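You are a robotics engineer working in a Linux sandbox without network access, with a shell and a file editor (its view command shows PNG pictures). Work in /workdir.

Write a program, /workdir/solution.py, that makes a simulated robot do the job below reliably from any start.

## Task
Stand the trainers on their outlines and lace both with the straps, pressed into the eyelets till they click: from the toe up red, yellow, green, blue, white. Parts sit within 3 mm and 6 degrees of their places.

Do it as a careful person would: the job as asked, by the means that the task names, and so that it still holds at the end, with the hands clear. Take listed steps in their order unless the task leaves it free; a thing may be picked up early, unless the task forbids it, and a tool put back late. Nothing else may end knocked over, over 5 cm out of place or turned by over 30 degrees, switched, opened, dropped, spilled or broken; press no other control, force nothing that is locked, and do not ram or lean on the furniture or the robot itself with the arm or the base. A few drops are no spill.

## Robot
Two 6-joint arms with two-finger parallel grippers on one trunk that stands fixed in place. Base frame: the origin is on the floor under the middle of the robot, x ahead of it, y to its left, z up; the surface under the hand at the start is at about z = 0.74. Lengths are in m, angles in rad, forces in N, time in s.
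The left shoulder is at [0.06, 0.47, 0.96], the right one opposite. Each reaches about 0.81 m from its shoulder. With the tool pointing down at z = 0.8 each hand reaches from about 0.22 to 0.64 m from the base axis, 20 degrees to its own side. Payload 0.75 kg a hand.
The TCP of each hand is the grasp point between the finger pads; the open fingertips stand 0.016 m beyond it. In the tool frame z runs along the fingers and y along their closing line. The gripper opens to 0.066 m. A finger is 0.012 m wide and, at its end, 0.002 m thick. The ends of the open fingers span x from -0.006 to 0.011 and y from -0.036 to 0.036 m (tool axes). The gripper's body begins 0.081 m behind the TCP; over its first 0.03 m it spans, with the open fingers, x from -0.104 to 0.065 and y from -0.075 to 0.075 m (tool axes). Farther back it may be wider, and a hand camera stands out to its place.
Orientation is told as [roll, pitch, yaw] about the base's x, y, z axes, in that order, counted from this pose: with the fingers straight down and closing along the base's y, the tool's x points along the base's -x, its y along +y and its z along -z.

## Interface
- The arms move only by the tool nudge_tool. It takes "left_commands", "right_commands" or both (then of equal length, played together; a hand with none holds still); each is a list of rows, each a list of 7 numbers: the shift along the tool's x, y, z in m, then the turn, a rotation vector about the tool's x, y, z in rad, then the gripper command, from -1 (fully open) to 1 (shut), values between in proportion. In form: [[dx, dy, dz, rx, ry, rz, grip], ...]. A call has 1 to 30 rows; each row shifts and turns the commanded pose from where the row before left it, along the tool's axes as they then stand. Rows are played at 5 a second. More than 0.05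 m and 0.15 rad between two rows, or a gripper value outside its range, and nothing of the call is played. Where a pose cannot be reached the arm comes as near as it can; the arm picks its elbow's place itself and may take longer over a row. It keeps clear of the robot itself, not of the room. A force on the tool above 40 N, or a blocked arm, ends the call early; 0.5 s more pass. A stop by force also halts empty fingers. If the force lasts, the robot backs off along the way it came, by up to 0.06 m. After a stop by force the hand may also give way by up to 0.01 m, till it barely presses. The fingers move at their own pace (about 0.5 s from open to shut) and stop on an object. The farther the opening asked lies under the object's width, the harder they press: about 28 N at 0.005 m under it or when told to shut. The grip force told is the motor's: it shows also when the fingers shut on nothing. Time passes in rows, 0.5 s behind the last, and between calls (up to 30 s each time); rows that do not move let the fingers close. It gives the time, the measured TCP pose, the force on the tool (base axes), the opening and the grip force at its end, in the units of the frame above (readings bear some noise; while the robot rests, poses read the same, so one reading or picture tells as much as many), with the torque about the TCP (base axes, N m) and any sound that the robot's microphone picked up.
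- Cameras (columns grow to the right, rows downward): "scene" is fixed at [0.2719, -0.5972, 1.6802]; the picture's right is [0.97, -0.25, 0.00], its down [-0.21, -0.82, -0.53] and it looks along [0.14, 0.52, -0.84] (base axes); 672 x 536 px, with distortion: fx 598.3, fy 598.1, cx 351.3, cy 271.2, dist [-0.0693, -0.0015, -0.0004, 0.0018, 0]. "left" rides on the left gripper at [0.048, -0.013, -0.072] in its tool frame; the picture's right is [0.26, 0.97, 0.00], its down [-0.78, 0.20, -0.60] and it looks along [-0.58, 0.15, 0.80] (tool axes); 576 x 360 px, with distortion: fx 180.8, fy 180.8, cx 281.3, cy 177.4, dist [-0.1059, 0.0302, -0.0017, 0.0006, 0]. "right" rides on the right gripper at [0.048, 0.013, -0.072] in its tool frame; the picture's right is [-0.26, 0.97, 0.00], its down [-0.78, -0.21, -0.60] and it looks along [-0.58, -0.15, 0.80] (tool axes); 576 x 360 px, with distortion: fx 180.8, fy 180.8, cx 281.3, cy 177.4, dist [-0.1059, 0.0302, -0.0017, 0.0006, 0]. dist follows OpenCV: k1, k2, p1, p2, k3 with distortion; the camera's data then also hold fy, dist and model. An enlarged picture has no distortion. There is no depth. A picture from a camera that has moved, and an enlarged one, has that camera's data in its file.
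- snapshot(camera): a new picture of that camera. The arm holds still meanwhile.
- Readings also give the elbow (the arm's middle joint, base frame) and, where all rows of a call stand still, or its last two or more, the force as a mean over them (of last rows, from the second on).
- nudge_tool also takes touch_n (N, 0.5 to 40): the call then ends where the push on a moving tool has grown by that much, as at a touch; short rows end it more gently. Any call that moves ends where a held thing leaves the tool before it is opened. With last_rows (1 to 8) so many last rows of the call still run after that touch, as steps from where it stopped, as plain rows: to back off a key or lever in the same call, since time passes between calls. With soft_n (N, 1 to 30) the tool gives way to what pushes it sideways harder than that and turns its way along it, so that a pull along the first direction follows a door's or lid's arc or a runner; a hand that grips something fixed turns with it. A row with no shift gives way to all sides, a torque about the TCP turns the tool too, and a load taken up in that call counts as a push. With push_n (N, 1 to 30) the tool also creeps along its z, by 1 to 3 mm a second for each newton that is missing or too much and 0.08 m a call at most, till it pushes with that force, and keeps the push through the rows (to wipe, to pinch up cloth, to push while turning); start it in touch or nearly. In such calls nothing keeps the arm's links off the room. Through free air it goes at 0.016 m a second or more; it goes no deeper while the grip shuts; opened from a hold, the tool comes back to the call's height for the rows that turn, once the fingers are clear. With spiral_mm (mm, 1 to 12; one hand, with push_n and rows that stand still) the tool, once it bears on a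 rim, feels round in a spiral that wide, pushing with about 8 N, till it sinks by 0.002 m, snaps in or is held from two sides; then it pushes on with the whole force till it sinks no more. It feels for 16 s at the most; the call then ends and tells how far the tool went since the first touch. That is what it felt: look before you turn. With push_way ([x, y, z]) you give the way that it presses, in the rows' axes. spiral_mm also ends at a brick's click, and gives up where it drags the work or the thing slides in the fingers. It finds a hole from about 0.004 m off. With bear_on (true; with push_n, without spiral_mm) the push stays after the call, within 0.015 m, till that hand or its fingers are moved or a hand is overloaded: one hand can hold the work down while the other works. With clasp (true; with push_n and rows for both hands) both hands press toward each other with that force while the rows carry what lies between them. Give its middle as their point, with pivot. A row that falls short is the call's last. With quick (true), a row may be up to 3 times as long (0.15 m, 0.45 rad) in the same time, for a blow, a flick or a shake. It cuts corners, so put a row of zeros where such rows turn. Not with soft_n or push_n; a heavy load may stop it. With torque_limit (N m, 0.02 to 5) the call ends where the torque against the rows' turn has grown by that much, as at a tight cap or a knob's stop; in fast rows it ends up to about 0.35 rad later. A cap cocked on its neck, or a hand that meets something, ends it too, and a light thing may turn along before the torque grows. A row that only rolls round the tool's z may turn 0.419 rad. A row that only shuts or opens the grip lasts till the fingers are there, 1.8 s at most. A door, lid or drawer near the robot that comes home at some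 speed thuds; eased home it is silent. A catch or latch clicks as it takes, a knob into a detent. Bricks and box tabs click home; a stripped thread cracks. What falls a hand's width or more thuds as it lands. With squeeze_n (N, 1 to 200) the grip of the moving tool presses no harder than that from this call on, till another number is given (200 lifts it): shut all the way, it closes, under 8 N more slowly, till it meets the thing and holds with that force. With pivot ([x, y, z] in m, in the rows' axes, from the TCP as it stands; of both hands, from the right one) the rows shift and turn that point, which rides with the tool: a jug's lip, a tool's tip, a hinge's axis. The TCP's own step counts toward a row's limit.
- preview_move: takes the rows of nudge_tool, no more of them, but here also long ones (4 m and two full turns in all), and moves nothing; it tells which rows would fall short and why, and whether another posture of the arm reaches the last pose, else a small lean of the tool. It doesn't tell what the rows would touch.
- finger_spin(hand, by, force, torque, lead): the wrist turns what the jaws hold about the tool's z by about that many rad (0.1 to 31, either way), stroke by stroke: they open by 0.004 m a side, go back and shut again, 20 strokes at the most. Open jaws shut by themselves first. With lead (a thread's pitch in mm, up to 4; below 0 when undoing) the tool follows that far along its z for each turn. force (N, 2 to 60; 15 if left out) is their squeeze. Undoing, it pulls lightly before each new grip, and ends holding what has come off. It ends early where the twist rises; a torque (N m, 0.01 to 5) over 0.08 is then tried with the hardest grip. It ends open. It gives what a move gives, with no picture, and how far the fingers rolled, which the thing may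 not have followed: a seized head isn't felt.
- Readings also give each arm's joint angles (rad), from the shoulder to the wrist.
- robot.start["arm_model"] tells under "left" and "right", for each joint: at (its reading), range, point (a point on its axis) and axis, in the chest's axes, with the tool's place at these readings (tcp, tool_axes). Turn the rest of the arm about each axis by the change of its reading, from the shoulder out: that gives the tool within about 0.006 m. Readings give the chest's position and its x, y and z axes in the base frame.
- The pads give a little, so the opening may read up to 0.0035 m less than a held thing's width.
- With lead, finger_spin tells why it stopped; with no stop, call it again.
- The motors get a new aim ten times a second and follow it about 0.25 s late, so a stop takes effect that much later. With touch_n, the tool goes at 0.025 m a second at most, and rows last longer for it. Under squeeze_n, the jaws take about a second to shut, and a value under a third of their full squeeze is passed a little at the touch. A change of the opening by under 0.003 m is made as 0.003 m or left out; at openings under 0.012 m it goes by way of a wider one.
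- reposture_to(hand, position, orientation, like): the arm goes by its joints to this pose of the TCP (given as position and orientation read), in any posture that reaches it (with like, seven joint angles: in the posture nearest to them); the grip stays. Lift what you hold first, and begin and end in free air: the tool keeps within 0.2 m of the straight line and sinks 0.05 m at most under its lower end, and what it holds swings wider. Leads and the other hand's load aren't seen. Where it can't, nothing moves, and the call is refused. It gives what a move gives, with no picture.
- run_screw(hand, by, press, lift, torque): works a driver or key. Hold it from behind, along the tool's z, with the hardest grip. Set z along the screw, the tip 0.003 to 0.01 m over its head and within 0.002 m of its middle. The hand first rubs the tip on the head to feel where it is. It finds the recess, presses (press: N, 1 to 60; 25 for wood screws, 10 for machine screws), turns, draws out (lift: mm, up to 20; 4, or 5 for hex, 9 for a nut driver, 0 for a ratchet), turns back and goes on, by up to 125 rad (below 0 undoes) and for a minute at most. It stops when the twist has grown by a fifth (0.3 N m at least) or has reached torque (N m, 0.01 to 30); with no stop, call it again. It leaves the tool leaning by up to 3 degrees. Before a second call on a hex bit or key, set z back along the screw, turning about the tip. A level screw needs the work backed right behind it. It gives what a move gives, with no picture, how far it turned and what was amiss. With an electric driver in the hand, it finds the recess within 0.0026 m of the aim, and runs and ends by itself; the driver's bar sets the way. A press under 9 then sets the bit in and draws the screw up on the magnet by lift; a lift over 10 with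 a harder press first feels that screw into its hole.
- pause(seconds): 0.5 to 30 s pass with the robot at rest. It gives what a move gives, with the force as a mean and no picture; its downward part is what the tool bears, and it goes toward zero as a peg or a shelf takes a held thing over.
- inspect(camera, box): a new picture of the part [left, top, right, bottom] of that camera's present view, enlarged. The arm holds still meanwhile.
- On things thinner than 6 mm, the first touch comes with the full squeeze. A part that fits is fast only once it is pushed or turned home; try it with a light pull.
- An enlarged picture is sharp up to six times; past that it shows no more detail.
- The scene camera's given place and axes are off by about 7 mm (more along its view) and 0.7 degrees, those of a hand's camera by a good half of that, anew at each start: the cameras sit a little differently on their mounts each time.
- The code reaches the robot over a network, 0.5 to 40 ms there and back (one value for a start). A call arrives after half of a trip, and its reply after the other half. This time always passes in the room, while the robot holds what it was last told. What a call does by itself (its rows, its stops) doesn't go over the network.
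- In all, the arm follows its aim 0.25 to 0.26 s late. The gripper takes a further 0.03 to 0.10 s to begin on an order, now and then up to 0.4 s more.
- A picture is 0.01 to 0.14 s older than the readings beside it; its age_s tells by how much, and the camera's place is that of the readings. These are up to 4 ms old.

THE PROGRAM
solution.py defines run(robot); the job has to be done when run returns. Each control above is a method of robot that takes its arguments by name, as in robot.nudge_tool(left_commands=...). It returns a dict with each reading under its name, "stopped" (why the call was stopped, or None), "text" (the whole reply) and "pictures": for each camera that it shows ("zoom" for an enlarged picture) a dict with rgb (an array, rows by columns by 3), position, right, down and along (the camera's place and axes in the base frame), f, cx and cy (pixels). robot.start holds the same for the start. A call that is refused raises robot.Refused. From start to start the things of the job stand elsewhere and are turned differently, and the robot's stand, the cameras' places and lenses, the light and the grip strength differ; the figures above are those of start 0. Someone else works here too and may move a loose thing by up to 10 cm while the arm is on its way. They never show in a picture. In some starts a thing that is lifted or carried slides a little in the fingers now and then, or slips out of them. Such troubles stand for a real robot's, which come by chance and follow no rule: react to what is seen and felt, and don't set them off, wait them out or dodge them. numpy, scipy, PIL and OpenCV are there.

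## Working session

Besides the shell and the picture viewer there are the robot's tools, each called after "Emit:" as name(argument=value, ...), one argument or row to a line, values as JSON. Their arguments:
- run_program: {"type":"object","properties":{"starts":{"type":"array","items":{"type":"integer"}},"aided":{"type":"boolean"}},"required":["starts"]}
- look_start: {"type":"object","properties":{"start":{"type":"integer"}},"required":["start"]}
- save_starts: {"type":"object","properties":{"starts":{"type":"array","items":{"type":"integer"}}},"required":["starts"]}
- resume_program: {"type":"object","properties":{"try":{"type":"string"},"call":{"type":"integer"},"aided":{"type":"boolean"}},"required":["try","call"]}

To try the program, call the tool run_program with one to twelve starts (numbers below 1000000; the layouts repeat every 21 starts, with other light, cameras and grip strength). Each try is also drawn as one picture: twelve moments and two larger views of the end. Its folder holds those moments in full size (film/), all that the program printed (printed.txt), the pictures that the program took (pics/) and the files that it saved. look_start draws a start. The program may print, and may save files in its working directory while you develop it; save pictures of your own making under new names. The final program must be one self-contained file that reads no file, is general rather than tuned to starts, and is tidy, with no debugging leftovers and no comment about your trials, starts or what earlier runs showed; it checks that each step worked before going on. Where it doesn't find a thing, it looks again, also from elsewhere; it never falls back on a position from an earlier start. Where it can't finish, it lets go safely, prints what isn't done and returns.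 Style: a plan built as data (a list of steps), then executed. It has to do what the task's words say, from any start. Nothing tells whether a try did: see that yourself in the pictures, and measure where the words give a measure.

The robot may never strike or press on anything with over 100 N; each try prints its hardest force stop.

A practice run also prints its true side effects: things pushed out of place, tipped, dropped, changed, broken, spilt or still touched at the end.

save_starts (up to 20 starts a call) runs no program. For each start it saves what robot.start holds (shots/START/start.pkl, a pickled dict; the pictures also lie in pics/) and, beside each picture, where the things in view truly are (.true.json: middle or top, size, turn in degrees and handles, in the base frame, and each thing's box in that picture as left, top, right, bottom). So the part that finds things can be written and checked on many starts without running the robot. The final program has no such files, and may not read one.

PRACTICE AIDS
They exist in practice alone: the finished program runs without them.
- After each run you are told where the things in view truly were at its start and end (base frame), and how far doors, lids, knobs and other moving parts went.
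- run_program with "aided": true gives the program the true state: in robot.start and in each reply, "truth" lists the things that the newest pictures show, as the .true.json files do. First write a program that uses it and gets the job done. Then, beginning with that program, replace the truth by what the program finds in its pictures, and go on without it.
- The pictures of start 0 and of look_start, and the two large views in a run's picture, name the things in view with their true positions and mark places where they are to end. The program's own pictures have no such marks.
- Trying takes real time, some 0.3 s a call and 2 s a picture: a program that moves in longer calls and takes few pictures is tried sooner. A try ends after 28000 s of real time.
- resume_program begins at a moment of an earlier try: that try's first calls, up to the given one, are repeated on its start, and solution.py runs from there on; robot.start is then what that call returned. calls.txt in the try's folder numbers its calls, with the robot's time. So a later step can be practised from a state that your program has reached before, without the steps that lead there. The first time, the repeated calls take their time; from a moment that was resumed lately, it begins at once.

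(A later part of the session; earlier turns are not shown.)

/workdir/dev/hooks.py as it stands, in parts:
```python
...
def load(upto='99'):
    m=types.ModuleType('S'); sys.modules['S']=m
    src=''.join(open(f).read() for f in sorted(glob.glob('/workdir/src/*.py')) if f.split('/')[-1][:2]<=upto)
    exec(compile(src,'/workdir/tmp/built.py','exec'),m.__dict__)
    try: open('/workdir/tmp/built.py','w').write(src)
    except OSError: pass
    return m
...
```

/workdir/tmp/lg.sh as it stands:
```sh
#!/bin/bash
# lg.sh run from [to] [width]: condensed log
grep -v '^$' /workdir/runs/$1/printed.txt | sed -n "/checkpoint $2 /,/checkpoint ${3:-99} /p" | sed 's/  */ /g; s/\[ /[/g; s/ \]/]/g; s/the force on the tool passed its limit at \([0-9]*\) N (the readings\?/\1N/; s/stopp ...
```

```bash
cd /workdir && tmp/lg.sh 062_start60 9 99 170 | grep -v " track " | sed -n 18,75p
```

```text
454s measure [-2.9 2. 9.3] [-0. 0.5 0.5] shoe [0.4 -0.2 -1.3] [0. -0.6 -1.4] hold True w14.8 sup 0.83/236 [-0.4 -0.2 -1.6] [-2.1 0.1 1.7]
455s measure [-0.8 3.2 6.8] [0.9 0.7 0.5] shoe [0.3 -0.3 -1.5] [0.2 -0.5 -1.2] hold True w14.8 sup 0.83/244 [-0.5 0.1 -1.5] [-1.1 -0. 1.9]
457s measure [-1.2 0.3 7.1] [0.2 0.3 -0.] shoe [0.1 -0.2 -1.6] [0.1 -0.6 -1.2] hold True w14.8 sup 0.83/242 [-0.5 0.1 -1.5] [-1.3 -0. 2.]
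458s measure [0.2 -0.6 1.9] [-0.8 0.4 -0.6] shoe [0.5 0.2 -1.7] [0.3 -0.8 -0.8] hold True w14.8 sup 0.78/216 [-0.4 0.2 -1.5] [-2. 0.1 1.5]
461s note right snap F [-3.8 -4.2 15.5]
461s press None [0.1 -0.5 -0.3] [-0.5 0.5 -0.6] F[-10.9 -13. -0.1]
463s ease 8 -> 0.1
463s measure [-0.1 -0.7 -0.] [-2. -0.2 -0.7] shoe [-0.9 -0.9 -1.6] [0.1 -0.8 -1.] hold True w14.8 sup 0.71/190 [0. -0.5 -1.2] [-4.4 -0.9 1.4]
464s ease -1 -> 0.2
464s measure [-0. -0.8 -0.] [-2.2 -0.1 -1.1] shoe [-0.1 -0.9 -1.7] [0.2 -1.1 -1.1] hold True w14.8 sup 0.75/202 [0.1 -0.6 -1.2] [-4.9 -0.8 1.]
464s withstands_pull True w14.8
468s thread True [2.1 17. 17.7] [-2.2 -0.5 -1.1] F[14.2 15.1 -6.4]
== checkpoint 10 call 419 t 469.4 lace left yellow
474s scene_hints yellow strap of the right trainer [[(0.465), (0.304)], [(0.779), (0.078)], [(0.45), (0.109)], [(0.6), (0.247)]]
479s confirm True sup 0.68/86 [0.458 0.298 0.756] yaw76 up[-0.01 -0.02 1.]
 grasp S-wid slant-0 lean15 flip-1 askew0 trouble 0.00 kerb -8.2 jams 0
490s pinch True w7.9
491s note left stop r5 40N F [1.3 -3.7 2.7]
491s ease 30 -> 4.2
493s note left stop r5 the held thing left the tool F [-2.2 1.5 -0.5]
493s ease 30 -> 31.7
493s lift False w0.0
496s ease 24 -> 28.4
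500s confirm True sup 0.72/92 [0.458 0.297 0.756] yaw76 up[-0.03 -0.01 1.]
 grasp S-wid slant-0 lean15 flip-1 askew0 trouble 0.00 kerb -8.1 jams 1
512s pinch True w7.9
513s note left stop r6 40N F [1.8 -1.8 -0.8]
513s ease 33 -> 5.3
515s note left stop r6 the held thing left the tool F [-3.6 2.4 -0.5]
515s ease 33 -> 35.7
515s lift False w0.0
518s ease 24 -> 27.1
522s confirm True sup 0.71/90 [0.458 0.298 0.756] yaw76 up[-0.05 -0.02 1.]
 grasp S-wid slant-0 lean15 flip-1 askew0 trouble 0.00 kerb -8.0 jams 2
534s pinch True w7.9
536s note left stop r5 40N F [3.8 -3.5 -0.2]
536s ease 36 -> 3.9
536s lift False w7.9
539s ease 24 -> 25.4
543s confirm True sup 0.71/91 [0.458 0.298 0.756] yaw76 up[-0.06 -0.02 1.]
 grasp S-wid slant-0 lean15 flip-1 askew0 trouble 0.00 kerb -7.8 jams 3
554s pinch True w8.3
556s note left stop r5 40N F [2.1 -1.9 1.6]
556s ease 39 -> 3.4
556s lift False w7.9
559s ease 24 -> 26.0
563s confirm True sup 0.71/92 [0.458 0.297 0.756] yaw76 up[-0.05 -0.02 1.]
 grasp S-wid slant-0 lean15 flip-1 askew0 trouble 0.00 kerb -7.8 jams 4
574s pinch True w7.9
576s note left stop r5 40N F [1.1 -0.6 -0.2]
576s ease 42 -> 3.8
576s lift False w7.9
579s ease 24 -> 24.7
583s confirm True sup 0.70/87 [0.458 0.297 0.756] yaw76 up[-0.05 -0.02 1.]
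 grasp S-wid slant-0 lean15 flip-1 askew0 trouble 0.00 kerb -7.9 jams 5
596s pinch True w7.9
597s note left stop r5 40N F [-0.1 0.5 -0.7]
597s ease 45 -> 3.6
```

```bash
cd /workdir && tmp/lg.sh 062_start59 17 99 190 | head -40; tmp/lg.sh 062_start59 10 11 190 | grep -v " track " | head -30
```

```text
== checkpoint 17 call 795 t 898.8 lace right white
908s is_seated red True [0. -1. -0.2] [1.5 0.5 -1.] sup 0.76/149
908s is_seated yellow True [-0. -1. -0.2] [1.4 0.6 -0.4] sup 0.87/178
908s is_seated green True [-0. -1. -0.2] [0.8 0.5 -0.4] sup 0.96/196
908s is_seated blue True [0. -1. -0.2] [0.6 0.5 0.3] sup 0.98/205
908s is_seated white True [-0. -1. -0.2] [0. 0.6 0.2] sup 0.94/205
908s missing left [] clicks [5, 5]
ATTEMPT FAILED the left trainer has left its outline
911s is_seated red True [0. -1. -0.2] [1.5 0.5 -1.2] sup 0.77/153
911s is_seated yellow True [0. -1. -0.2] [1.3 0.6 -0.6] sup 0.96/193
911s is_seated green True [0. -1. -0.2] [0.8 0.6 -0.6] sup 0.98/201
911s is_seated blue True [0. -1. -0.2] [0.7 0.5 0.1] sup 0.98/206
911s is_seated white True [-0. -1. -0.2] [-0.1 0.6 0.] sup 0.95/202
911s missing left [] clicks [5, 5]
ATTEMPT FAILED the left trainer has left its outline
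913s is_seated red True [0. -1. -0.2] [1.5 0.4 -1.1] sup 0.77/155
913s is_seated yellow True [0. -1. -0.2] [1.4 0.5 -0.5] sup 0.91/185
913s is_seated green True [-0. -1. -0.2] [0.8 0.6 -0.6] sup 0.96/197
913s is_seated blue True [0. -1. -0.2] [0.5 0.5 0.2] sup 0.96/202
913s is_seated white True [-0. -1. -0.2] [0. 0.6 0.] sup 0.94/205
913s missing left [] clicks [5, 5]
ATTEMPT FAILED the left trainer has left its outline
STEP FAILED ('inspect', 'left') the left trainer has left its outline
== checkpoint 18 call 818 t 915.8 inspect left
925s is_seated red True [0. -1. -0.2] [0.6 0.4 1.4] sup 0.97/186
925s is_seated yellow True [0. -1. -0.2] [0.1 0.5 1.] sup 0.98/198
925s is_seated green True [0. -1. -0.2] [-0. 0.5 0.2] sup 0.97/199
925s is_seated blue True [-0. -1. -0.2] [0.2 0.5 0.8] sup 0.97/200
925s is_seated white True [-0. -1. -0.2] [0.1 0.6 0.3] sup 0.86/185
925s missing right [] clicks [5, 5]
== checkpoint 19 call 827 t 927.7 inspect right
RSS MB 368 cpu 171.734168
== checkpoint 10 call 320 t 344.9 lace left yellow
350s scene_hints yellow strap of the right trainer [[(0.572), (0.438)], [(0.606), (0.28)], [(0.604), (0.341)], [(0.713), (0.116)]]
356s confirm True sup 0.96/158 [0.571 0.427 0.744] yaw93 up[1. 0.06 0.]
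 grasp S-pin slant70 lean0 flip-1 askew10 trouble 2.87 kerb -50.0 jams 0
364s note left stop r27 40N F [-17.9 3.8 -5.2]
365s note left stop r6 40N F [30. -5.7 -0.8]
367s note left stop r3 40N F [-31.8 5.7 -10.]
368s note left stop r5 40N F [-29. 4.2 -0.6]
369s note left stop r3 40N F [-1.9 0. 1.2]
369s pinch FAILED a move was stopped: stop r3 40N are from after the stop) measured one
ATTEMPT FAILED a move was stopped: stop r3 40N are from after the stop) measured one
376s confirm True sup 0.96/155 [0.572 0.427 0.744] yaw93 up[1. 0.06 0.]
 grasp S-hgt slant90 lean28 flip1 askew15 trouble 3.47 kerb -50.0 jams 0
386s pinch True w10.0
387s ease 30 -> 33.8
387s check_hold True w10.0 sup 0.96/126 [1.8 -0.7 -0.1] [0.2 2.2 -1.5]
387s lift True w10.0
399s check_hold True w9.9 sup 0.97/118 [1.5 -0.3 -0.1] [0.2 0.2 -0.1]
404s ease 22 -> 29.4
404s put_aside True [0.436 0.176 0.744] yaw-160 up[-0.34 0.94 0.]
 grasp L-ends slant54 lean0 flip1 askew0 trouble 0.00 kerb -99.0 jams 0
416s pinch True w14.9
418s ease 30 -> 34.3
418s check_hold True w14.9 sup 0.97/291 [0.4 -0.6 -0.9] [-0.9 -1. 0.8]
418s lift True w14.9
424s measure [3.9 9.3 25.1] [-3.4 -0.8 -0.1] shoe [0.8 -0.4 -2.4] [0.2 -0.2 0.1] hold True w14.9 sup 0.95/213 [0.3 -0.2 -0.8] [-2.7 -0.7 0.]
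426s measure [2.3 1.4 20.4] [-1.3 -0.1 -0.2] shoe [0.6 -0.2 -2.6] [0.2 -0. 0.1] hold True w14.9 sup 0.98/221 [0.4 -0.1 -0.7] [-2.5 -0.6 -0.6]
427s measure [1.9 -2.1 15.2] [-1.1 0.1 0.5] shoe [0.8 -0. -2.6] [0.3 -0.1 0.3] hold True w14.9 sup 0.95/223 [0.4 -0.1 -0.7] [-2.5 -0.6 -0.5]
428s measure [1.5 -2.9 13.3] [-0.8 -0.4 0.6] shoe [0.4 0.1 -2.5] [0.3 -0.1 0.3] hold True w14.9 sup 0.94/231 [0.3 -0.1 -0.7] [-2.3 -0.6 -0.3]
430s measure [1.5 -0.7 11.6] [-0.9 -0.4 0.2] shoe [0.9 -0.2 -2.2] [0.2 -0.1 0.2] hold True w14.9 sup 0.93/240 [0.4 -0.2 -0.7] [-2.9 -0.7 -0.4]
```

```bash
cd /workdir && tmp/lg.sh 062_start46 11 12 175 | grep -v " track " | tail -32; echo ......; tmp/lg.sh 062_start46 13 99 175 | grep -v " track " | head -75
```

```text
== checkpoint 11 call 358 t 416.1 lace right yellow
421s scene_hints green strap of the left trainer [[(0.282), (-0.266)], [(0.705), (-0.483)], [(0.68), (-0.432)]]
424s confirm True sup 0.98/170 [0.285 -0.264 0.743] yaw24 up[0.41 -0.91 0.]
 grasp L-ends slant60 lean0 flip1 askew0 trouble 0.04 kerb -50.0 jams 0
436s pinch True w15.0
437s ease 30 -> 31.5
437s check_hold True w15.0 sup 0.97/295 [-0.1 -3.3 -1.4] [-3.4 -0.1 0.1]
437s lift True w15.0
441s note right thud stop r11 the held thing left the tool; the commanded pose is now th F [2. 0.8 0.8]
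441s measure None
441s thread False [-187.2 165.9 55.5] [48.2 -20.2 -41.3] F[2. 0.8 0.8]
444s ease 25 -> 25.2
447s confirm True sup 0.95/167 [0.319 -0.213 0.743] yaw88 up[1. -0.03 -0.]
 grasp L-ends slant54 lean0 flip1 askew0 trouble 0.00 kerb -50.0 jams 0
458s pinch True w15.0
459s ease 30 -> 28.7
459s check_hold True w15.0 sup 0.95/280 [-0.1 -0.6 -0.7] [-0.6 0.1 0.]
459s lift True w15.0
465s measure [-3.7 11.5 20.8] [-3.1 -0.6 1.6] shoe [-0.2 -0.6 -2.7] [0.2 -0.4 0.1] hold True w14.7 sup 0.95/234 [-0.2 -3.4 -2.3] [-3.8 -0.7 1.7]
466s measure [0.7 4. 15.] [0.1 -0. 0.3] shoe [-0.1 -0.4 -2.7] [0.3 -0.6 0.2] hold True w14.7 sup 0.92/252 [-0.2 -3.4 -2.3] [-4. -0.8 2.]
468s measure [0.3 -0.5 13.4] [0.2 0.1 0.2] shoe [-0.2 -0.6 -2.9] [0.3 -0.6 0.1] hold True w14.7 sup 0.93/249 [-0.2 -3.4 -2.3] [-3.9 -0.8 2.]
470s measure [0. -0.6 1.7] [-0.3 0.5 -0.6] shoe [0.2 -0.5 -3.2] [0.2 -0.8 0.1] hold True w14.7 sup 0.83/237 [-0.1 -3.5 -2.3] [-4.3 -0.5 1.5]
472s note right snap F [9. 12.3 16.7]
473s press None [0. -0.6 -0.1] [-0.7 0.5 -0.5] F[5.3 7.8 0.4]
474s ease 8 -> 0.2
474s measure [-0. -0.8 0.] [-2. 0.2 -0.7] shoe [-0.9 -0.5 -3.] [0.4 -0.8 -0.] hold True w14.7 sup 0.79/222 [0.1 -4. -2.1] [-6. -1. 1.2]
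475s ease -1 -> 0.1
475s measure [-0. -0.9 0.] [-2.2 0.2 -0.7] shoe [-0.4 -0.7 -3.1] [0.4 -0.7 0.] hold True w14.7 sup 0.80/225 [0.1 -4. -2.1] [-6.1 -1. 1.2]
475s withstands_pull True w14.7
479s thread True [0.1 18.4 12.4] [-1.8 0.6 -0.5] F[13.7 16. -6.3]
== checkpoint 12 call 417 t 479.7 lace left green
......
== checkpoint 13 call 454 t 520.9 lace right green
526s scene_hints blue strap of the left trainer [[(0.719), (-0.355)], [(0.417), (-0.523)], [(0.422), (-0.486)]]
532s confirm True sup 0.99/162 [0.726 -0.36 0.746] yaw47 up[0.73 -0.68 0.]
 grasp S-pin slant120 lean0 flip-1 askew0 trouble 0.05 kerb -50.0 jams 0
543s pinch True w1.3
545s ease 30 -> 18.4
547s note right stop r5 the held thing left the tool F [-4. -1.7 -0.2]
547s ease 30 -> 22.8
547s lift False w0.0
555s confirm True sup 0.91/129 [0.707 -0.376 0.758] yaw53 up[-0.01 -0.02 -1.]
 grasp S-wid slant-180 lean28 flip-1 askew0 trouble 0.17 kerb -50.0 jams 0
565s pinch True w7.9
566s ease 30 -> 23.4
566s check_hold True w7.9 sup 0.89/75 [0.2 -0. -1.6] [0. 0.2 0.]
566s lift True w7.9
578s check_hold True w7.9 sup 0.92/76 [0.4 0. -1.5] [-0.1 0.2 -0.]
583s ease 25 -> 24.1
583s put_aside False [0.383 -0.229 0.758] yaw-10 up[-0.45 0.07 -0.89]
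587s confirm True sup 0.96/142 [0.378 -0.227 0.756] yaw173 up[-0.05 0.01 -1.]
 grasp S-wid slant-180 lean0 flip1 askew0 trouble 0.00 kerb -50.0 jams 0
596s pinch True w7.9
598s ease 30 -> 28.4
598s check_hold True w7.9 sup 0.88/96 [2. -0.3 -1.2] [0.2 -0.7 -0.2]
598s lift True w7.9
610s check_hold True w7.8 sup 0.86/95 [2.1 0.2 -0.9] [-0.5 -0.3 0.2]
615s put_aside False [0.317 -0.329 0.751] yaw160 up[0.3 0.77 -0.56]
620s confirm True sup 0.98/176 [0.322 -0.331 0.744] yaw171 up[0.15 0.99 0.01]
 grasp L-ends slant54 lean0 flip1 askew0 trouble 0.00 kerb -50.0 jams 0
630s pinch True w15.0
632s ease 30 -> 26.9
632s check_hold True w15.0 sup 0.95/288 [-0.1 -0.6 -1.1] [-0.8 0.3 -0.]
632s lift True w15.0
638s measure [-1.8 11.8 20.] [-1.8 0.1 1.1] shoe [0.1 -0.2 -2.8] [0.3 -0.9 0.] hold True w14.7 sup 0.96/249 [-0.2 -2.9 -0.8] [-2.9 -0.4 1.2]
639s measure [0.9 3.9 18.4] [-0.8 0.2 0.1] shoe [0.2 -0.1 -2.9] [0.4 -0.9 0.2] hold True w14.7 sup 0.97/246 [-0.2 -2.9 -0.8] [-3.1 -0.5 1.4]
641s measure [-0.5 -0.1 12.6] [-0.1 -0.2 0.2] shoe [0.2 -0.3 -3.] [0.3 -1. 0.2] hold True w14.7 sup 0.95/253 [-0.2 -2.8 -0.8] [-3.1 -0.6 1.5]
643s measure [1. -0.4 3.3] [-0.8 0.2 0.2] shoe [0.7 -0.3 -3.2] [0.3 -1. 0.3] hold True w14.7 sup 0.85/253 [-0.2 -2.6 -0.7] [-3.6 -0.5 1.6]
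644s note right pop F [-10.7 -13.2 6.3]
645s press None [0.3 -0.2 1.2] [-0.8 0.3 -0.] F[-4.1 -5.4 -0.7]
646s ease 8 -> 4.4
646s measure [-0.4 -0.2 5.4] [-1. 0.6 0.4] shoe [-0.3 -0.2 -3.] [0.3 -0.7 0.1] hold True w14.7 sup 0.94/278 [-0.2 -2.6 -0.7] [-3.6 -0.5 1.7]
646s withstands_pull False w14.7
647s ease 8 -> 1.2
649s measure [-0.5 7.7 8.6] [0.7 0.6 0.4] shoe [-0.7 -0.2 -3.2] [0.2 -0.7 -0.] hold True w14.7 sup 0.93/276 [-0.3 -2.6 -0.7] [-3.5 -0.7 2.1]
650s measure [2.1 -0.5 14.3] [0.6 -0. -0.] shoe [0.1 -0.2 -2.8] [0.3 -1. -0.] hold True w14.7 sup 0.95/245 [-0.3 -2.7 -0.7] [-3.1 -0.7 2.]
652s measure [-1.4 0. 11.1] [-0.3 0.3 -0.5] shoe [-0.1 -0.2 -2.9] [0.4 -1. 0.2] hold True w14.7 sup 0.95/253 [-0.3 -2.7 -0.7] [-3.5 -0.7 2.]
653s measure [-1.4 1.3 10.] [0.3 0.6 -0.3] shoe [0.5 0.2 -3.2] [0.5 -1.2 0.3] hold True w14.7 sup 0.95/270 [-0.3 -2.7 -0.7] [-3.5 -0.7 1.9]
654s measure [-0.7 -1. 10.8] [-0. 0.1 -0.1] shoe [0.4 0.1 -3.] [0.5 -1.2 0.3] hold True w14.7 sup 0.95/254 [-0.2 -2.7 -0.7] [-3.4 -0.7 1.9]
654s thread False [-0.7 -1. 10.8] [-0. 0.1 -0.1] F[9.9 11.5 0.6]
666s check_hold True w14.7 sup 0.97/290 [-0.1 -3.4 -1.] [-2.6 -0.2 0.2]
671s put_aside True [0.378 -0.224 0.744] yaw80 up[0.98 -0.18 0.]
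674s is_seated red True [-0. -1. -0.2] [1.1 0.6 -1.9] sup 0.75/150
674s is_seated yellow True [-0. -1. -0.2] [0.2 0.5 -1.2] sup 0.92/186
674s is_seated green False [0.3 0.6 -3.3] [-25.2 0.6 -0.4] sup 0.59/120
674s missing left ['green'] clicks [2, 3]
676s is_seated green False [0.5 0.4 -3.2] [-25.4 0.8 -0.5] sup 0.59/118
678s confirm False sup 0.58/77 [0.556 -0.091 0.84] yaw-90 up[0. 0. 1.]
678s confirm False sup 0.57/75 [0.552 -0.091 0.84] yaw90 up[0. 0. 1.]
678s seek_near False [0.555 -0.092 0.85]
682s confirm False sup 0.09/8 [0.608 -0.082 0.752] yaw-12 up[-0.21 -0.98 0.]
682s confirm False sup 0.32/15 [0.587 -0.083 0.774] yaw-60 up[0.35 -0.61 0.71]
682s confirm False sup 0.32/10 [0.587 -0.037 0.774] yaw60 up[0.35 0.61 0.71]
682s seek_near False [0.556 -0.092 0.74]
689s scene_hints green strap of the left trainer [[(0.593), (-0.155)], [(0.697), (-0.469)], [(0.692), (-0.445)]]
698s confirm False sup 0.21/4 [0.567 -0.081 0.777] yaw48 up[0.61 0.67 0.42]
698s confirm False sup 0.38/16 [0.568 -0.047 0.765] yaw36 up[0.34 0.25 0.91]
698s seek_near False [0.593 -0.155 0.766]
702s confirm False sup 0.19/21 [0.7 -0.447 0.777] yaw-24 up[0.83 -0.37 0.42]
702s confirm False sup 0.25/13 [0.7 -0.448 0.777] yaw-36 up[0.73 -0.53 0.42]
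702s seek_near False [0.697 -0.469 0.774]
704s confirm False sup 0.17/21 [0.7 -0.448 0.777] yaw-36 up[0.73 -0.53 0.42]
704s confirm False sup 0.28/14 [0.699 -0.449 0.777] yaw-36 up[0.73 -0.53 0.42]
704s seek_near False [0.692 -0.445 0.752]
707s confirm True sup 0.72/93 [0.553 -0.091 0.848] yaw-90 up[-0.47 0.01 0.88]
 grasp S-ends slant25 lean0 flip1 askew15 trouble 0.27 kerb -98.7 jams 0
714s pinch False w26.0
```

```bash
cd /workdir && cat tmp/choose2.py; tmp/lg.sh 062_start59 15 17 200 | grep measure | tail -12 | cut -c1-110
```

```text
exec(open('/workdir/tmp/choose.py').read().split('for run in')[0])
def cf(s,options):
    o=sorted((x for x in options if x[0]<np.inf),key=lambda x:x[0]); seen={}
    for c,tip,st,g in o:
        n=gname(S,g); kind=n.split()[0]; seen[kind]=seen.get(kind,0)+1
        if seen[kind]<=(6 if 'pin' in kind else 2):
            P=S.carry(s.trainer.to_scene@tip,S.REACHING); room=P[:,2]-S.TABLE-s.cell.ground.height(P)
            print(f'{c:.2f} {n} x{g.held[0,3]*1e3:.0f} trouble {s.trouble(tip):.2f} strain {s.arm.strain(tip):.2f} kerb {s.kerbs.intrusion(S.carry(tip,S.FINGER_ENDS[g.width]))*1e3:.1f} hand {np.maximum(.008-room[:len(S.HAND)],0).sum()*10:.2f} n {(room<.008).sum()}')
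    g=s.cell.ground; p=(s.trainer.to_scene@s.pose)[:2,3]; i=((p-g.LOW)/g.SPACING).astype(int)
    print((g.heights[i[1]-10:i[1]+20:2,i[0]-20:i[0]+21:2]*100).round().astype(int)); raise Done
S.Strap.cheapest_free=cf
run=sys.argv[1]; R=read_rec(run); f=glob.glob(f'/workdir/runs/{run}/ck{sys.argv[2]}*pkl')[0]
c,k=pickle.load(open(f,'rb')); rob=Rep(R,int(f.split('call')[1].split('_')[0])); c.robot=rob
for a in c.arms.values(): a.robot=rob; a.clicks=0
job=tuple(sys.argv[3:5]) or S.PLAN[k][1:]
try: s=c.straps[job]; c.trainer(job[0]); s.lace()
except Done: pass
801s measure [0.3 -1.3 -0.4] [1. 0.3 -2.7] shoe [0.5 -0.7 0.2] [0.9 -1.5 0.7] hold True w14.9 sup 0.44/134 [1.
871s measure [5.1 14.7 24.9] [-1.5 -0.9 1.5] shoe [2.7 0.7 -3.4] [0.3 -0.6 0.4] hold True w14.9 sup 0.77/186 [
873s measure [-1. 8.6 13.4] [-1.3 -0.5 0.1] shoe [2.9 0.9 -2.6] [0.3 -0.6 0.5] hold True w14.9 sup 0.74/212 [-
874s measure [-0.6 2.1 11.7] [-0.1 -0.2 -0.] shoe [2.7 0.8 -2.4] [0.3 -0.5 0.6] hold True w14.9 sup 0.78/222 [
876s measure [0.5 0.7 10.6] [-0.1 -0.2 -0.2] shoe [2.6 0.7 -2.6] [0.4 -0.4 0.7] hold True w14.9 sup 0.75/216 [
878s measure [0.4 -1.4 0.8] [-1.7 0.1 -0.] shoe [2.6 0.8 -2.7] [0.4 -0.3 0.6] hold True w14.9 sup 0.72/210 [-0
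881s measure [0.1 -0.8 -0.3] [-2.4 0.4 -0.2] shoe [0.2 1.9 -1.9] [0.4 -0.2 0.6] hold True w14.9 sup 0.57/166 [
883s measure [0.1 -0.8 -0.3] [-2.9 0.4 -0.4] shoe [0.3 2.3 -2.3] [0.5 -0.2 0.6] hold True w14.9 sup 0.59/168 [
886s measure [0.1 -0.8 -0.3] [-2.8 0.3 -0.5] shoe [-2. 2.5 -0.3] [0.5 -0.3 0.6] hold True w14.9 sup 0.62/175 [
888s measure [0.2 -0.8 -0.4] [-3.3 0.3 -0.7] shoe [-0.3 1.7 -2.2] [0.1 -0.3 0.8] hold True w14.9 sup 0.61/174 
891s measure [0.1 -0.6 -0.2] [-3.7 0.2 -0.6] shoe [-1.8 1.5 6.6] [1.2 -0.6 0.6] hold True w14.9 sup 0.62/176 [
893s measure [0.1 -0.8 -0.5] [-2.8 -0.1 -0.2] shoe [0.7 1.3 -1.2] [0.5 -0.7 0.8] hold True w14.9 sup 0.62/179 
```

```bash
cd /workdir && grep -ac " pop" runs/060_*/printed.txt runs/062_*/printed.txt | tr '\n' ' '; echo; for r in 89 60 43; do echo "## $r"; tmp/lg.sh 062_start$r 7 99 170 | grep -v " track " | grep -a -B7 -A3 " pop" ; done
```

```text
runs/060_start23/printed.txt:0 runs/060_start27/printed.txt:1 runs/060_start28/printed.txt:0 runs/060_start30/printed.txt:0 runs/060_start31/printed.txt:0 runs/060_start32/printed.txt:0 runs/060_start36/printed.txt:0 runs/060_start37/printed.txt:0 runs/060_start56/printed.txt:0 runs/062_start43/printed.txt:2 runs/062_start46/printed.txt:1 runs/062_start50/printed.txt:0 runs/062_start55/printed.txt:0 runs/062_start59/printed.txt:0 runs/062_start60/printed.txt:1 runs/062_start77/printed.txt:0 runs/062_start89/printed.txt:1 runs/062_start96/printed.txt:0 
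## 89
154s note right snap F [-2.8 -3.4 16.8]
154s press None [0.1 -0.6 -0.1] [-0.5 0.2 0.4] F[-4.9 -4.6 -0.5]
156s ease 8 -> 0.3
156s measure [-0.2 -0.6 -0.] [-1.4 -0.3 0.5] shoe [-1.8 0.2 -2.2] [-0.1 -0.2 -0.3] hold True w15.0 sup 0.72/206 [-0. -0.1 -0.3] [-3.7 -0.9 2.4]
157s ease -1 -> 0.5
157s measure [-0.2 -0.7 0.] [-1.5 -0.3 0.5] shoe [-1.6 -0. -2.6] [0. -0.3 -0.7] hold True w15.0 sup 0.71/207 [-0. -0.1 -0.3] [-4. -1. 2.2]
157s withstands_pull True w15.0
159s note right pop F [-1.3 -0.5 -1.1]
160s thread True [1.4 20.3 11.] [-1.7 -0.2 0.5] F[11.8 13.7 -9.9]
164s is_seated red False [0.2 -1.6 -7.4] [5.1 -2.7 0.6] sup 0.07/14
164s missing left ['red'] clicks [0, 0]
## 60
208s note right snap F [0.3 -1.3 15.9]
209s press None [0.1 0.1 0.1] [-1.3 0.5 -1.1] F[2.8 5.7 -3.5]
210s ease 8 -> 3.2
210s measure [0.1 -0.7 0.6] [-2.4 0.8 -0.6] shoe [-0. 0.7 1.1] [0. -0.3 -0.7] hold True w15.1 sup 0.70/196 [0.2 0.3 -0.2] [-0.2 -1.4 3.2]
212s ease -4 -> 2.3
212s measure [0. -0.7 0.4] [-3.3 0.7 -0.5] shoe [2.1 0.7 -1.] [0. -0.2 -1.] hold True w15.1 sup 0.73/189 [0.2 0. -0.2] [-1.1 -1.3 2.8]
212s withstands_pull True w15.1
215s note right pop F [-1.9 -2.6 0.5]
216s thread True [2.8 17.7 15.8] [-3.4 0.5 -0.5] F[11.8 15.3 -8.6]
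219s is_seated red True [0. -1. -0.2] [0.1 0.2 0.2] sup 0.62/121
219s missing left [] clicks [0, 0]
## 43
183s note right snap F [6.9 8.8 11.9]
184s press None [-0.1 -0.7 -0.1] [-2.3 0.3 -0.3] F[2.9 2.3 -0.7]
185s ease 8 -> -0.0
185s measure [-0.2 -0.9 0.1] [-1.6 -0.2 -0.6] shoe [-0.6 -0.9 -2.1] [0.3 -0.7 -0.1] hold True w14.8 sup 0.80/203 [0. -0.6 -0.2] [-4.3 -1. 0.9]
186s ease -1 -> -0.0
186s measure [-0.2 -0.9 0.1] [-1.6 -0.2 -0.6] shoe [-0.3 -1.2 -2.1] [0.2 -0.7 -0.3] hold True w14.8 sup 0.80/202 [-0. -0.6 -0.2] [-4.1 -0.7 0.7]
186s withstands_pull True w14.8
190s note right pop F [11. 12.8 -7.6]
190s thread True [-2.6 21.3 8.1] [-0.6 0.3 -0.8] F[11. 12.8 -7.6]
193s is_seated red False [0.2 -0.6 -4.7] [6. -0.7 0.8] sup 0.05/10
193s missing left ['red'] clicks [0, 0]
--
679s note right snap F [7.5 7. 12.2]
680s press None [-0.7 -0.1 -0.8] [-3.5 0.2 -0.] F[10.1 10.3 -3.5]
682s ease 8 -> 2.0
682s measure [-0.2 -1.1 -0.2] [-2.4 0. -0.3] shoe [-0.8 0.5 -0.5] [0.4 -0.9 -1.1] hold True w14.8 sup 0.63/199 [0.3 -0.7 -0.5] [-3. -1. -0.1]
684s ease -3 -> -0.1
684s measure [-0. -1.3 -0.2] [-2.1 0.1 -1.] shoe [-0.8 0.6 -0.5] [0.6 -1. -0.6] hold True w14.8 sup 0.63/199 [0.3 -0.6 -0.6] [-2.5 -0.9 -0.3]
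684s withstands_pull True w14.8
686s note right pop F [5.1 5.4 -4.8]
688s thread True [-3.7 22.3 8.9] [-2.1 0.8 -1.2] F[12.2 13.7 -7.5]
691s is_seated red True [0. -1. -0.2] [1. 0.7 -1.3] sup 0.76/149
691s is_seated yellow True [0. -1. -0.2] [0.2 0.9 -1.1] sup 0.97/194
```

```bash
cd /workdir && cat tmp/calls.py; python tmp/calls.py 062_start89 155 161 1; python tmp/calls.py 062_start43 184.5 191 1;  python tmp/calls.py 062_start43 683 689 1; python tmp/calls.py 062_start60 211 217 1
```

```text
import sys; sys.path.insert(0,'/workdir/dev')
from hooks import *
R=read_rec(sys.argv[1]); t0,t1=float(sys.argv[2]),float(sys.argv[3]); full=len(sys.argv)>4
for i,(n,k,r) in enumerate(R):
    if n!='inspect' and t0<=r.get('t',-1)<=t1:
        a='left' if 'left_commands' in k else 'right'; rows=np.array(k.get(a+'_commands',[[0]*7]))
        print(i,r['t'],a,len(rows),(rows[:,:3].sum(0)*1e3).round(1),'g%.2f'%rows[-1,6],r[a+'_position'],'w',r[a+'_gripper_width'],r[a+'_finger_force'],'F',r[a+'_contact_force'],r.get('heard',''),r['stopped'] or '',r[a+'_joint angles'] if full else '')
        if full: print('    ',[l[:300] for l in r['text'].split('\n') if not l.startswith(('left_','right_','t:','chest'))])
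156 155.6 right 3 [-15.6   0.5  -7.9] g1.00 [0.5088, -0.1012, 0.8529] w 0.015 30.9 F [8.3, 10.3, -13.2]   [0.946, 0.717, 0.0, 1.59, -1.55, 0.833, 2.185]
     ["right joints allow a turn about the tool's z of: [0.873, -5.236]"]
158 156.8 right 2 [26.7 -4.8 11.1] g1.00 [0.5087, -0.1014, 0.8524] w 0.015 31.4 F [-9.1, -10.9, 8.0]   [0.944, 0.719, 0.0, 1.59, -1.548, 0.833, 2.189]
     ["right joints allow a turn about the tool's z of: [0.873, -5.236]"]
160 157.8 right 1 [-11.1   1.9  -4.6] g1.00 [0.5088, -0.1013, 0.8525] w 0.015 31.6 F [-3.9, -5.7, -0.1]   [0.944, 0.719, 0.0, 1.588, -1.545, 0.833, 2.185]
     ["right joints allow a turn about the tool's z of: [0.873, -5.236]"]
161 159.0 right 1 [0. 0. 0.] g0.27 [0.509, -0.1012, 0.8529] w 0.024 0.1 F [-1.3, -0.5, -1.1] pop  [0.944, 0.719, 0.0, 1.587, -1.546, 0.834, 2.189]
     ["right joints allow a turn about the tool's z of: [0.873, -5.236]", 'heard: pop']
162 160.5 right 5 [ -7.3   1.4 -30.1] g0.27 [0.4876, -0.0994, 0.8632] w 0.024 0.0 F [11.8, 13.7, -9.9]   [0.986, 0.67, 0.0, 1.642, -1.525, 0.866, 2.192]
     ["right joints allow a turn about the tool's z of: [0.873, -5.236]"]
179 185.1 right 4 [-17.5   1.9  -9.7] g1.00 [0.5184, -0.095, 0.8645] w 0.0148 26.2 F [5.6, 5.8, -10.3]   [0.909, 0.691, 0.0, 1.491, -1.265, 0.763, 1.796]
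     ["right joints allow a turn about the tool's z of: [1.222, -4.712]"]
181 186.3 right 2 [27.  -3.5 13.8] g1.00 [0.5185, -0.0949, 0.8645] w 0.0148 25.3 F [2.0, 2.5, 4.6]   [0.911, 0.691, 0.0, 1.492, -1.272, 0.764, 1.803]
     ["right joints allow a turn about the tool's z of: [1.222, -4.887]"]
183 187.2 right 1 [-8.7  0.8 -5.1] g1.00 [0.5184, -0.0948, 0.8644] w 0.0148 26.0 F [2.8, 3.4, -1.2]   [0.911, 0.691, 0.0, 1.492, -1.274, 0.763, 1.805]
     ["right joints allow a turn about the tool's z of: [1.222, -4.887]"]
184 188.1 right 1 [0. 0. 0.] g0.28 [0.5179, -0.0953, 0.8635] w 0.0238 0.0 F [2.1, 2.4, -0.8]   [0.911, 0.691, 0.0, 1.492, -1.265, 0.764, 1.799]
     ["right joints allow a turn about the tool's z of: [1.222, -4.887]"]
185 189.6 right 5 [ -3.4  -1.8 -29.4] g0.28 [0.4969, -0.0973, 0.8725] w 0.0238 0.1 F [11.0, 12.8, -7.6] pop  [0.942, 0.637, 0.0, 1.557, -1.246, 0.787, 1.805]
     ["right joints allow a turn about the tool's z of: [1.222, -4.887]", 'heard: pop']
614 683.5 right 2 [33.2 -2.8  8.1] g1.00 [0.5616, -0.0915, 0.8929] w 0.0148 25.9 F [4.5, 3.4, 3.2]   [0.881, 0.757, 0.0, 1.426, -1.63, 0.82, 2.044]
     ["right joints allow a turn about the tool's z of: [0.873, -5.061]"]
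616 685.2 right 1 [-13.5   0.2  -4.8] g1.00 [0.5615, -0.0915, 0.8928] w 0.0148 26.1 F [3.4, 2.4, -3.8]   [0.881, 0.757, 0.0, 1.428, -1.632, 0.822, 2.047]
     ["right joints allow a turn about the tool's z of: [0.873, -5.061]"]
617 686.1 right 1 [0. 0. 0.] g0.28 [0.5613, -0.0917, 0.8924] w 0.0238 0.0 F [5.1, 5.4, -4.8] pop  [0.881, 0.757, 0.0, 1.428, -1.628, 0.822, 2.044]
     ["right joints allow a turn about the tool's z of: [0.873, -5.061]", 'heard: pop']
618 687.6 right 5 [ -8.4  -1.3 -29.5] g0.28 [0.5379, -0.0948, 0.9018] w 0.0238 0.2 F [12.2, 13.7, -7.5]   [0.916, 0.695, 0.0, 1.517, -1.632, 0.857, 2.072]
     ["right joints allow a turn about the tool's z of: [0.873, -5.061]"]
209 211.9 right 3 [31.4 -1.9 15.5] g1.00 [0.5176, -0.0938, 0.8598] w 0.0151 25.7 F [-3.0, -1.5, 5.4]   [0.934, 0.733, 0.0, 1.461, -1.311, 0.84, 1.866]
     ["right joints allow a turn about the tool's z of: [1.047, -4.887]", 'stops so far: 1, the hardest at 42 N']
211 212.9 right 1 [-13.3   0.1  -5.1] g1.00 [0.5177, -0.094, 0.8593] w 0.0151 26.2 F [-6.2, -5.6, -2.1]   [0.932, 0.733, 0.0, 1.459, -1.309, 0.84, 1.864]
     ["right joints allow a turn about the tool's z of: [1.047, -4.887]", 'stops so far: 1, the hardest at 42 N']
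212 214.7 right 1 [0. 0. 0.] g0.27 [0.5179, -0.0941, 0.8594] w 0.0241 0.0 F [-1.9, -2.6, 0.5] pop  [0.932, 0.733, 0.0, 1.459, -1.307, 0.84, 1.864]
     ["right joints allow a turn about the tool's z of: [1.047, -4.887]", 'heard: pop', 'stops so far: 1, the hardest at 42 N']
213 216.2 right 5 [ -7.7  -0.8 -30.4] g0.27 [0.4992, -0.0909, 0.8752] w 0.0241 0.0 F [11.8, 15.3, -8.6]   [0.967, 0.677, 0.0, 1.508, -1.295, 0.867, 1.871]
     ["right joints allow a turn about the tool's z of: [1.047, -4.887]", 'stops so far: 1, the hardest at 42 N']
```

```bash
cd /workdir && tmp/lg.sh 062_start89 7 8 170 | grep -v " track " | sed -n '/ pop/,$p' | head -14; tmp/lg.sh 062_start43 7 8 170 | grep -v " track " | sed -n '/ pop/,$p' | head -14; ls runs/062_start89 | grep -E "_1(5[4-9]|6[0-9]|7[0-5])s"; ls runs/062_start43 | grep -E "_(18[3-9]|19[0-9]|68[0-9]|69[0-2])s"; cat tmp/mont.py
```

```text
159s note right pop F [-1.3 -0.5 -1.1]
160s thread True [1.4 20.3 11.] [-1.7 -0.2 0.5] F[11.8 13.7 -9.9]
164s is_seated red False [0.2 -1.6 -7.4] [5.1 -2.7 0.6] sup 0.07/14
164s missing left ['red'] clicks [0, 0]
165s is_seated red False [0.6 -1.7 -6.9] [4.4 -2.1 0.7] sup 0.07/14
167s confirm True sup 0.75/117 [0.513 -0.104 0.834] yaw-90 up[-1. 0. 0.01]
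 grasp S-hgt slant90 lean-46 flip-1 askew10 trouble 1.12 kerb -75.0 jams 0
180s pinch True w10.0
183s ease 30 -> 35.0
183s check_hold True w10.0 sup 0.91/124 [-0.7 2.8 -0.1] [2. -2. -4.1]
183s lift True w10.0
197s check_hold True w10.0 sup 0.85/112 [-0.7 2.5 -0.3] [0.4 -1.4 -5.2]
202s put_aside True [0.341 -0.343 0.744] yaw120 up[0.87 0.5 0.]
 grasp L-ends slant54 lean0 flip1 askew0 trouble 0.00 kerb -99.0 jams 0
190s note right pop F [11. 12.8 -7.6]
190s thread True [-2.6 21.3 8.1] [-0.6 0.3 -0.8] F[11. 12.8 -7.6]
193s is_seated red False [0.2 -0.6 -4.7] [6. -0.7 0.8] sup 0.05/10
193s missing left ['red'] clicks [0, 0]
194s is_seated red False [0.4 -0.5 -2.6] [2.6 -0. -0.4] sup 0.03/7
196s confirm True sup 0.71/111 [0.518 -0.09 0.833] yaw-89 up[-0.99 -0.02 0.12]
 grasp S-pin slant70 lean0 flip-1 askew21 trouble 3.42 kerb -72.5 jams 0
206s pinch True w1.1
208s note right stop r4 the held thing left the tool F [-2.3 -1.7 -1.1]
210s ease 30 -> 33.3
210s lift False w0.0
215s is_seated red False [-2.2 4.4 -8.6] [-2.5 -1.7 0.8] sup 0.04/7
217s confirm True sup 0.71/118 [0.512 -0.093 0.832] yaw-92 up[-1. 0.03 0.01]
 grasp S-pin slant90 lean0 flip1 askew10 trouble 3.29 kerb -73.0 jams 0
o069_156s_red_hold72.jpg
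o070_156s_eye76_84.jpg
o071_157s_red_hold71.jpg
o072_157s_eye75_83.jpg
o073_164s_red_seated7.jpg
o074_165s_red_seated7.jpg
o075_167s_red_seek75.jpg
o076_175s_red_track85.jpg
o075_185s_red_hold80.jpg
o076_185s_eye92_68.jpg
o077_186s_red_hold80.jpg
o078_186s_eye86_64.jpg
o079_193s_red_seated5.jpg
o080_194s_red_seated3.jpg
o081_196s_red_seek71.jpg
o267_682s_blue_hold63.jpg
o268_682s_eye68_45.jpg
o269_684s_blue_hold63.jpg
o270_684s_eye69_48.jpg
o271_691s_red_seated76.jpg
o272_691s_yellow_seated97.jpg
o273_691s_green_seated44.jpg
o274_691s_blue_seated98.jpg
import sys,cv2,numpy as np
def mont(files,out,cols=2,scale=1.0):
    ims=[cv2.imread(f) if isinstance(f,str) else f for f in files]
    ims=[cv2.resize(i,None,fx=scale,fy=scale,interpolation=cv2.INTER_AREA if scale<1 else cv2.INTER_CUBIC) for i in ims]
    h=max(i.shape[0] for i in ims);w=max(i.shape[1] for i in ims)
    rows=(len(ims)+cols-1)//cols
    M=np.zeros((rows*h,cols*w,3),np.uint8)
    for k,i in enumerate(ims):
        M[k//cols*h:k//cols*h+i.shape[0],k%cols*w:k%cols*w+i.shape[1]]=i
    cv2.imwrite(out,M)
if __name__=='__main__':
    mont(sys.argv[4:],sys.argv[1],int(sys.argv[2]),float(sys.argv[3]))
```

```bash
cd /workdir && python tmp/mont.py tmp/m1.jpg 3 1.0 runs/062_start89/o071* runs/062_start89/o073* runs/062_start43/o077* runs/062_start43/o079* runs/062_start43/o269* runs/062_start43/o273* && tmp/lg.sh 062_start43 13 14 170 | grep -v " track " | sed -n '/ pop/,$p' | head -24
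```

```text
686s note right pop F [5.1 5.4 -4.8]
688s thread True [-3.7 22.3 8.9] [-2.1 0.8 -1.2] F[12.2 13.7 -7.5]
691s is_seated red True [0. -1. -0.2] [1. 0.7 -1.3] sup 0.76/149
691s is_seated yellow True [0. -1. -0.2] [0.2 0.9 -1.1] sup 0.97/194
691s is_seated green False [1. 2.7 0.1] [-22.7 -0.4 -0.4] sup 0.44/94
691s is_seated blue True [0. -1. -0.2] [-0.2 1. -0.2] sup 0.98/207
691s missing left ['green'] clicks [3, 3]
693s is_seated green False [1.3 3.4 1.5] [-22.8 -0.7 -0.6] sup 0.47/98
695s confirm False sup 0.59/77 [0.559 -0.086 0.84] yaw-90 up[-0. 0. -1.]
695s confirm True sup 0.69/91 [0.549 -0.093 0.867] yaw-96 up[-0.43 0.27 0.86]
 grasp S-wid slant0 lean-15 flip1 askew10 trouble 0.02 kerb -116.3 jams 0
704s pinch False w18.7
708s is_seated green False [0.8 2.9 -0.4] [-21.4 0.4 -0.9] sup 0.39/81
710s confirm False sup 0.60/81 [0.558 -0.089 0.84] yaw90 up[0. 0. 1.]
710s confirm False sup 0.32/30 [0.581 -0.097 0.786] yaw-90 up[-0.71 0.3 -0.64]
710s confirm True sup 0.71/94 [0.556 -0.089 0.849] yaw-91 up[-0.5 0.01 0.87]
 grasp S-ends slant25 lean0 flip-1 askew15 trouble 0.72 kerb -99.1 jams 0
722s pinch True w15.5
725s ease 30 -> 20.1
725s check_hold True w14.8 sup 0.85/155 [1.3 -1.7 -4.7] [0.7 -4.8 1.2]
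725s lift True w14.8
736s check_hold True w14.8 sup 0.93/178 [1.3 -1.5 -4.9] [1.3 -4.6 1.1]
742s ease 22 -> 20.7
742s put_aside False [0.445 -0.227 0.745] yaw-101 up[-0.81 0.16 0.57]
```

View /workdir/tmp/m1.jpg

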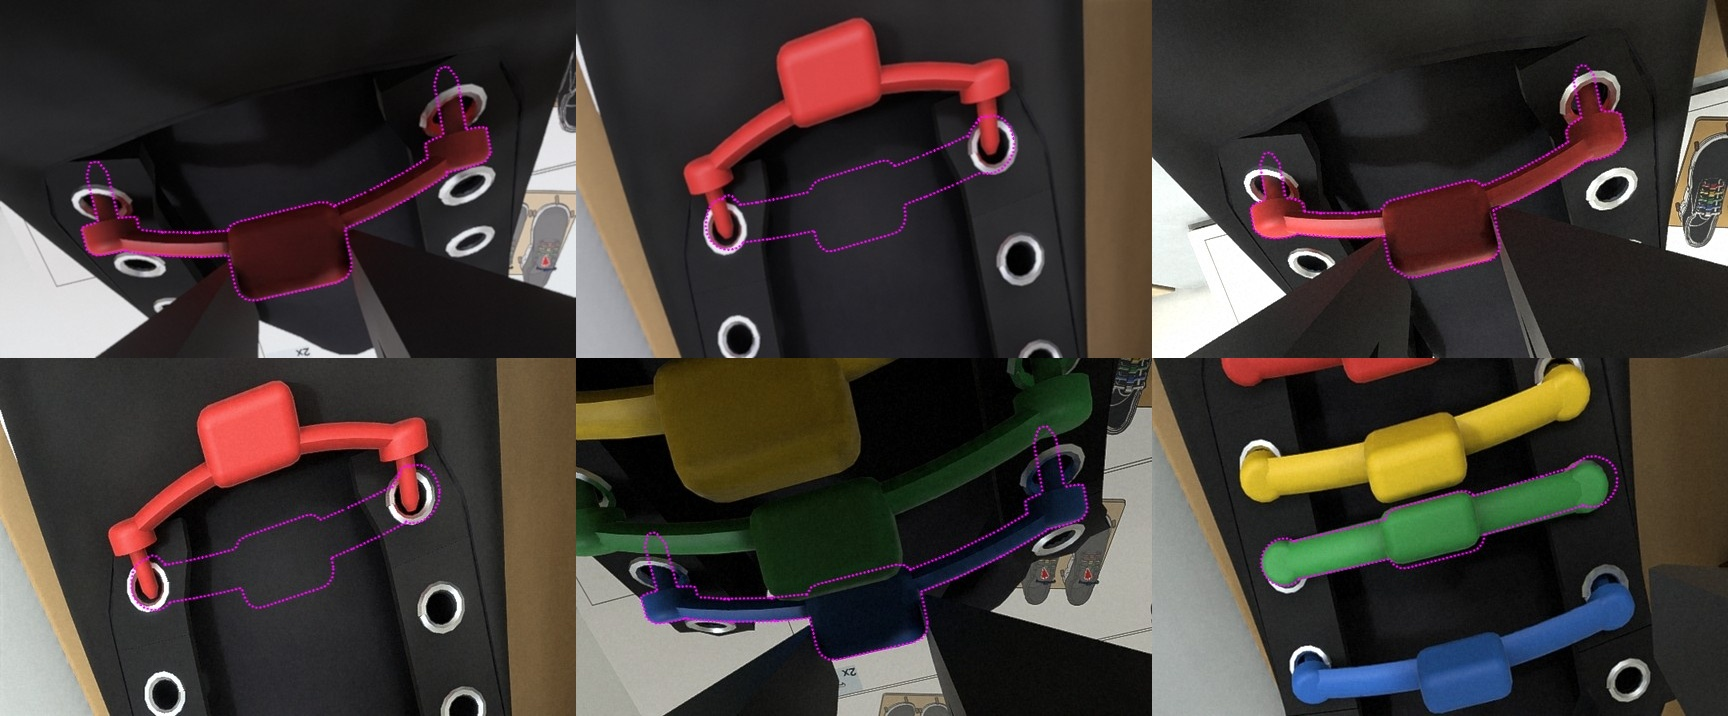

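```bash
cd /workdir && cat > tmp/pops.py <<'EOF'
import sys,glob,pickle,numpy as np,re
def recs(path):
    f=open(path,'rb')
    while True:
        try: n,k,r=pickle.load(f)
        except Exception: return
        r.pop('pictures',None); yield n,k,r
for d in sorted(glob.glob('/workdir/runs/0[3-6]*')):
    try: txt=open(d+'/printed.txt',errors='ignore').read()
    except OSError: continue
    ns=txt.count(' snap '); ps=[l for l in txt.split('\n') if ' pop' in l and 'note' in l]
    if not ps: continue
    try: R=list(recs(d+'/rec.pkl'))
    except OSError: print(d[-12:],'norec',len(ps)); continue
    for i,(n,k,r) in enumerate(R):
        if 'pop' in str(r.get('heard')):
            a='left' if 'left_commands' in k else 'right'
            def desc(j):
                n,k,r=R[j]; rows=np.array(k.get(a+'_commands',[[0]*7]))
                return n[:4] if n!='nudge_tool' else f"{len(rows)}r{(rows[:,:3].sum(0)*1e3).round().astype(int)}g{rows[-1,6]:.1f}w{r[a+'_gripper_width']*1e3:.0f}"
            col=re.findall(r'(\d+)s scene_hints (\w+)',txt); c=[x[1] for x in col if int(x[0])<=r['t']][-1:]
            print(d.split('/')[-1],r['t'],a,c,r['heard'],'|',desc(i-1),'->',desc(i))
import os
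print(sum(open(f,errors='ignore').read().count(' snap ') for f in glob.glob('/workdir/runs/0[3-6]*/printed.txt')),'snaps')
EOF
python tmp/pops.py; for r in 05{0,1,2,3,4,5,6,7,8,9} 060 062; do echo -n "$r:$(cat runs/${r}_*/printed.txt 2>/dev/null| grep -ac ' snap ') "; done
```

```text
035_start8 302.6 right ['yellow'] pop | insp -> 6r[15 -1 10]g1.0w15
s/041_start8 norec 1
s/042_start8 norec 1
s/047_start8 norec 1
s/049_start8 norec 1
s/050_start8 norec 1
s/051_start8 norec 1
059_start10 223.9 right ['red'] pop | 1r[-31   4 -17]g1.0w15 -> 3r[-17   2 -13]g1.0w15
059_start10 237.1 right ['red'] pop | insp -> 2r[28 -4 21]g1.0w15
059_start6 339.7 right ['red'] pop | 1r[-14   2  -8]g1.0w15 -> 1r[0 0 0]g0.3w24
060_start27 917.7 left ['white'] pop | insp -> 3r[35  5 26]g1.0w15
062_start43 189.6 right ['red'] pop | 1r[0 0 0]g0.3w24 -> 5r[ -3  -2 -29]g0.3w24
062_start43 686.1 right ['blue'] pop | 1r[-13   0  -5]g1.0w15 -> 1r[0 0 0]g0.3w24
062_start46 643.9 right ['blue'] pop | insp -> 2r[11 -1  5]g1.0w15
062_start60 214.7 right ['red'] pop | 1r[-13   0  -5]g1.0w15 -> 1r[0 0 0]g0.3w24
062_start89 159.0 right ['red'] pop | 1r[-11   2  -5]g1.0w15 -> 1r[0 0 0]g0.3w24
266 snaps
050:1 051:1 052:1 053:1 054:1 055:2 056:2 057:0 058:15 059:11 060:91 062:83 
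```

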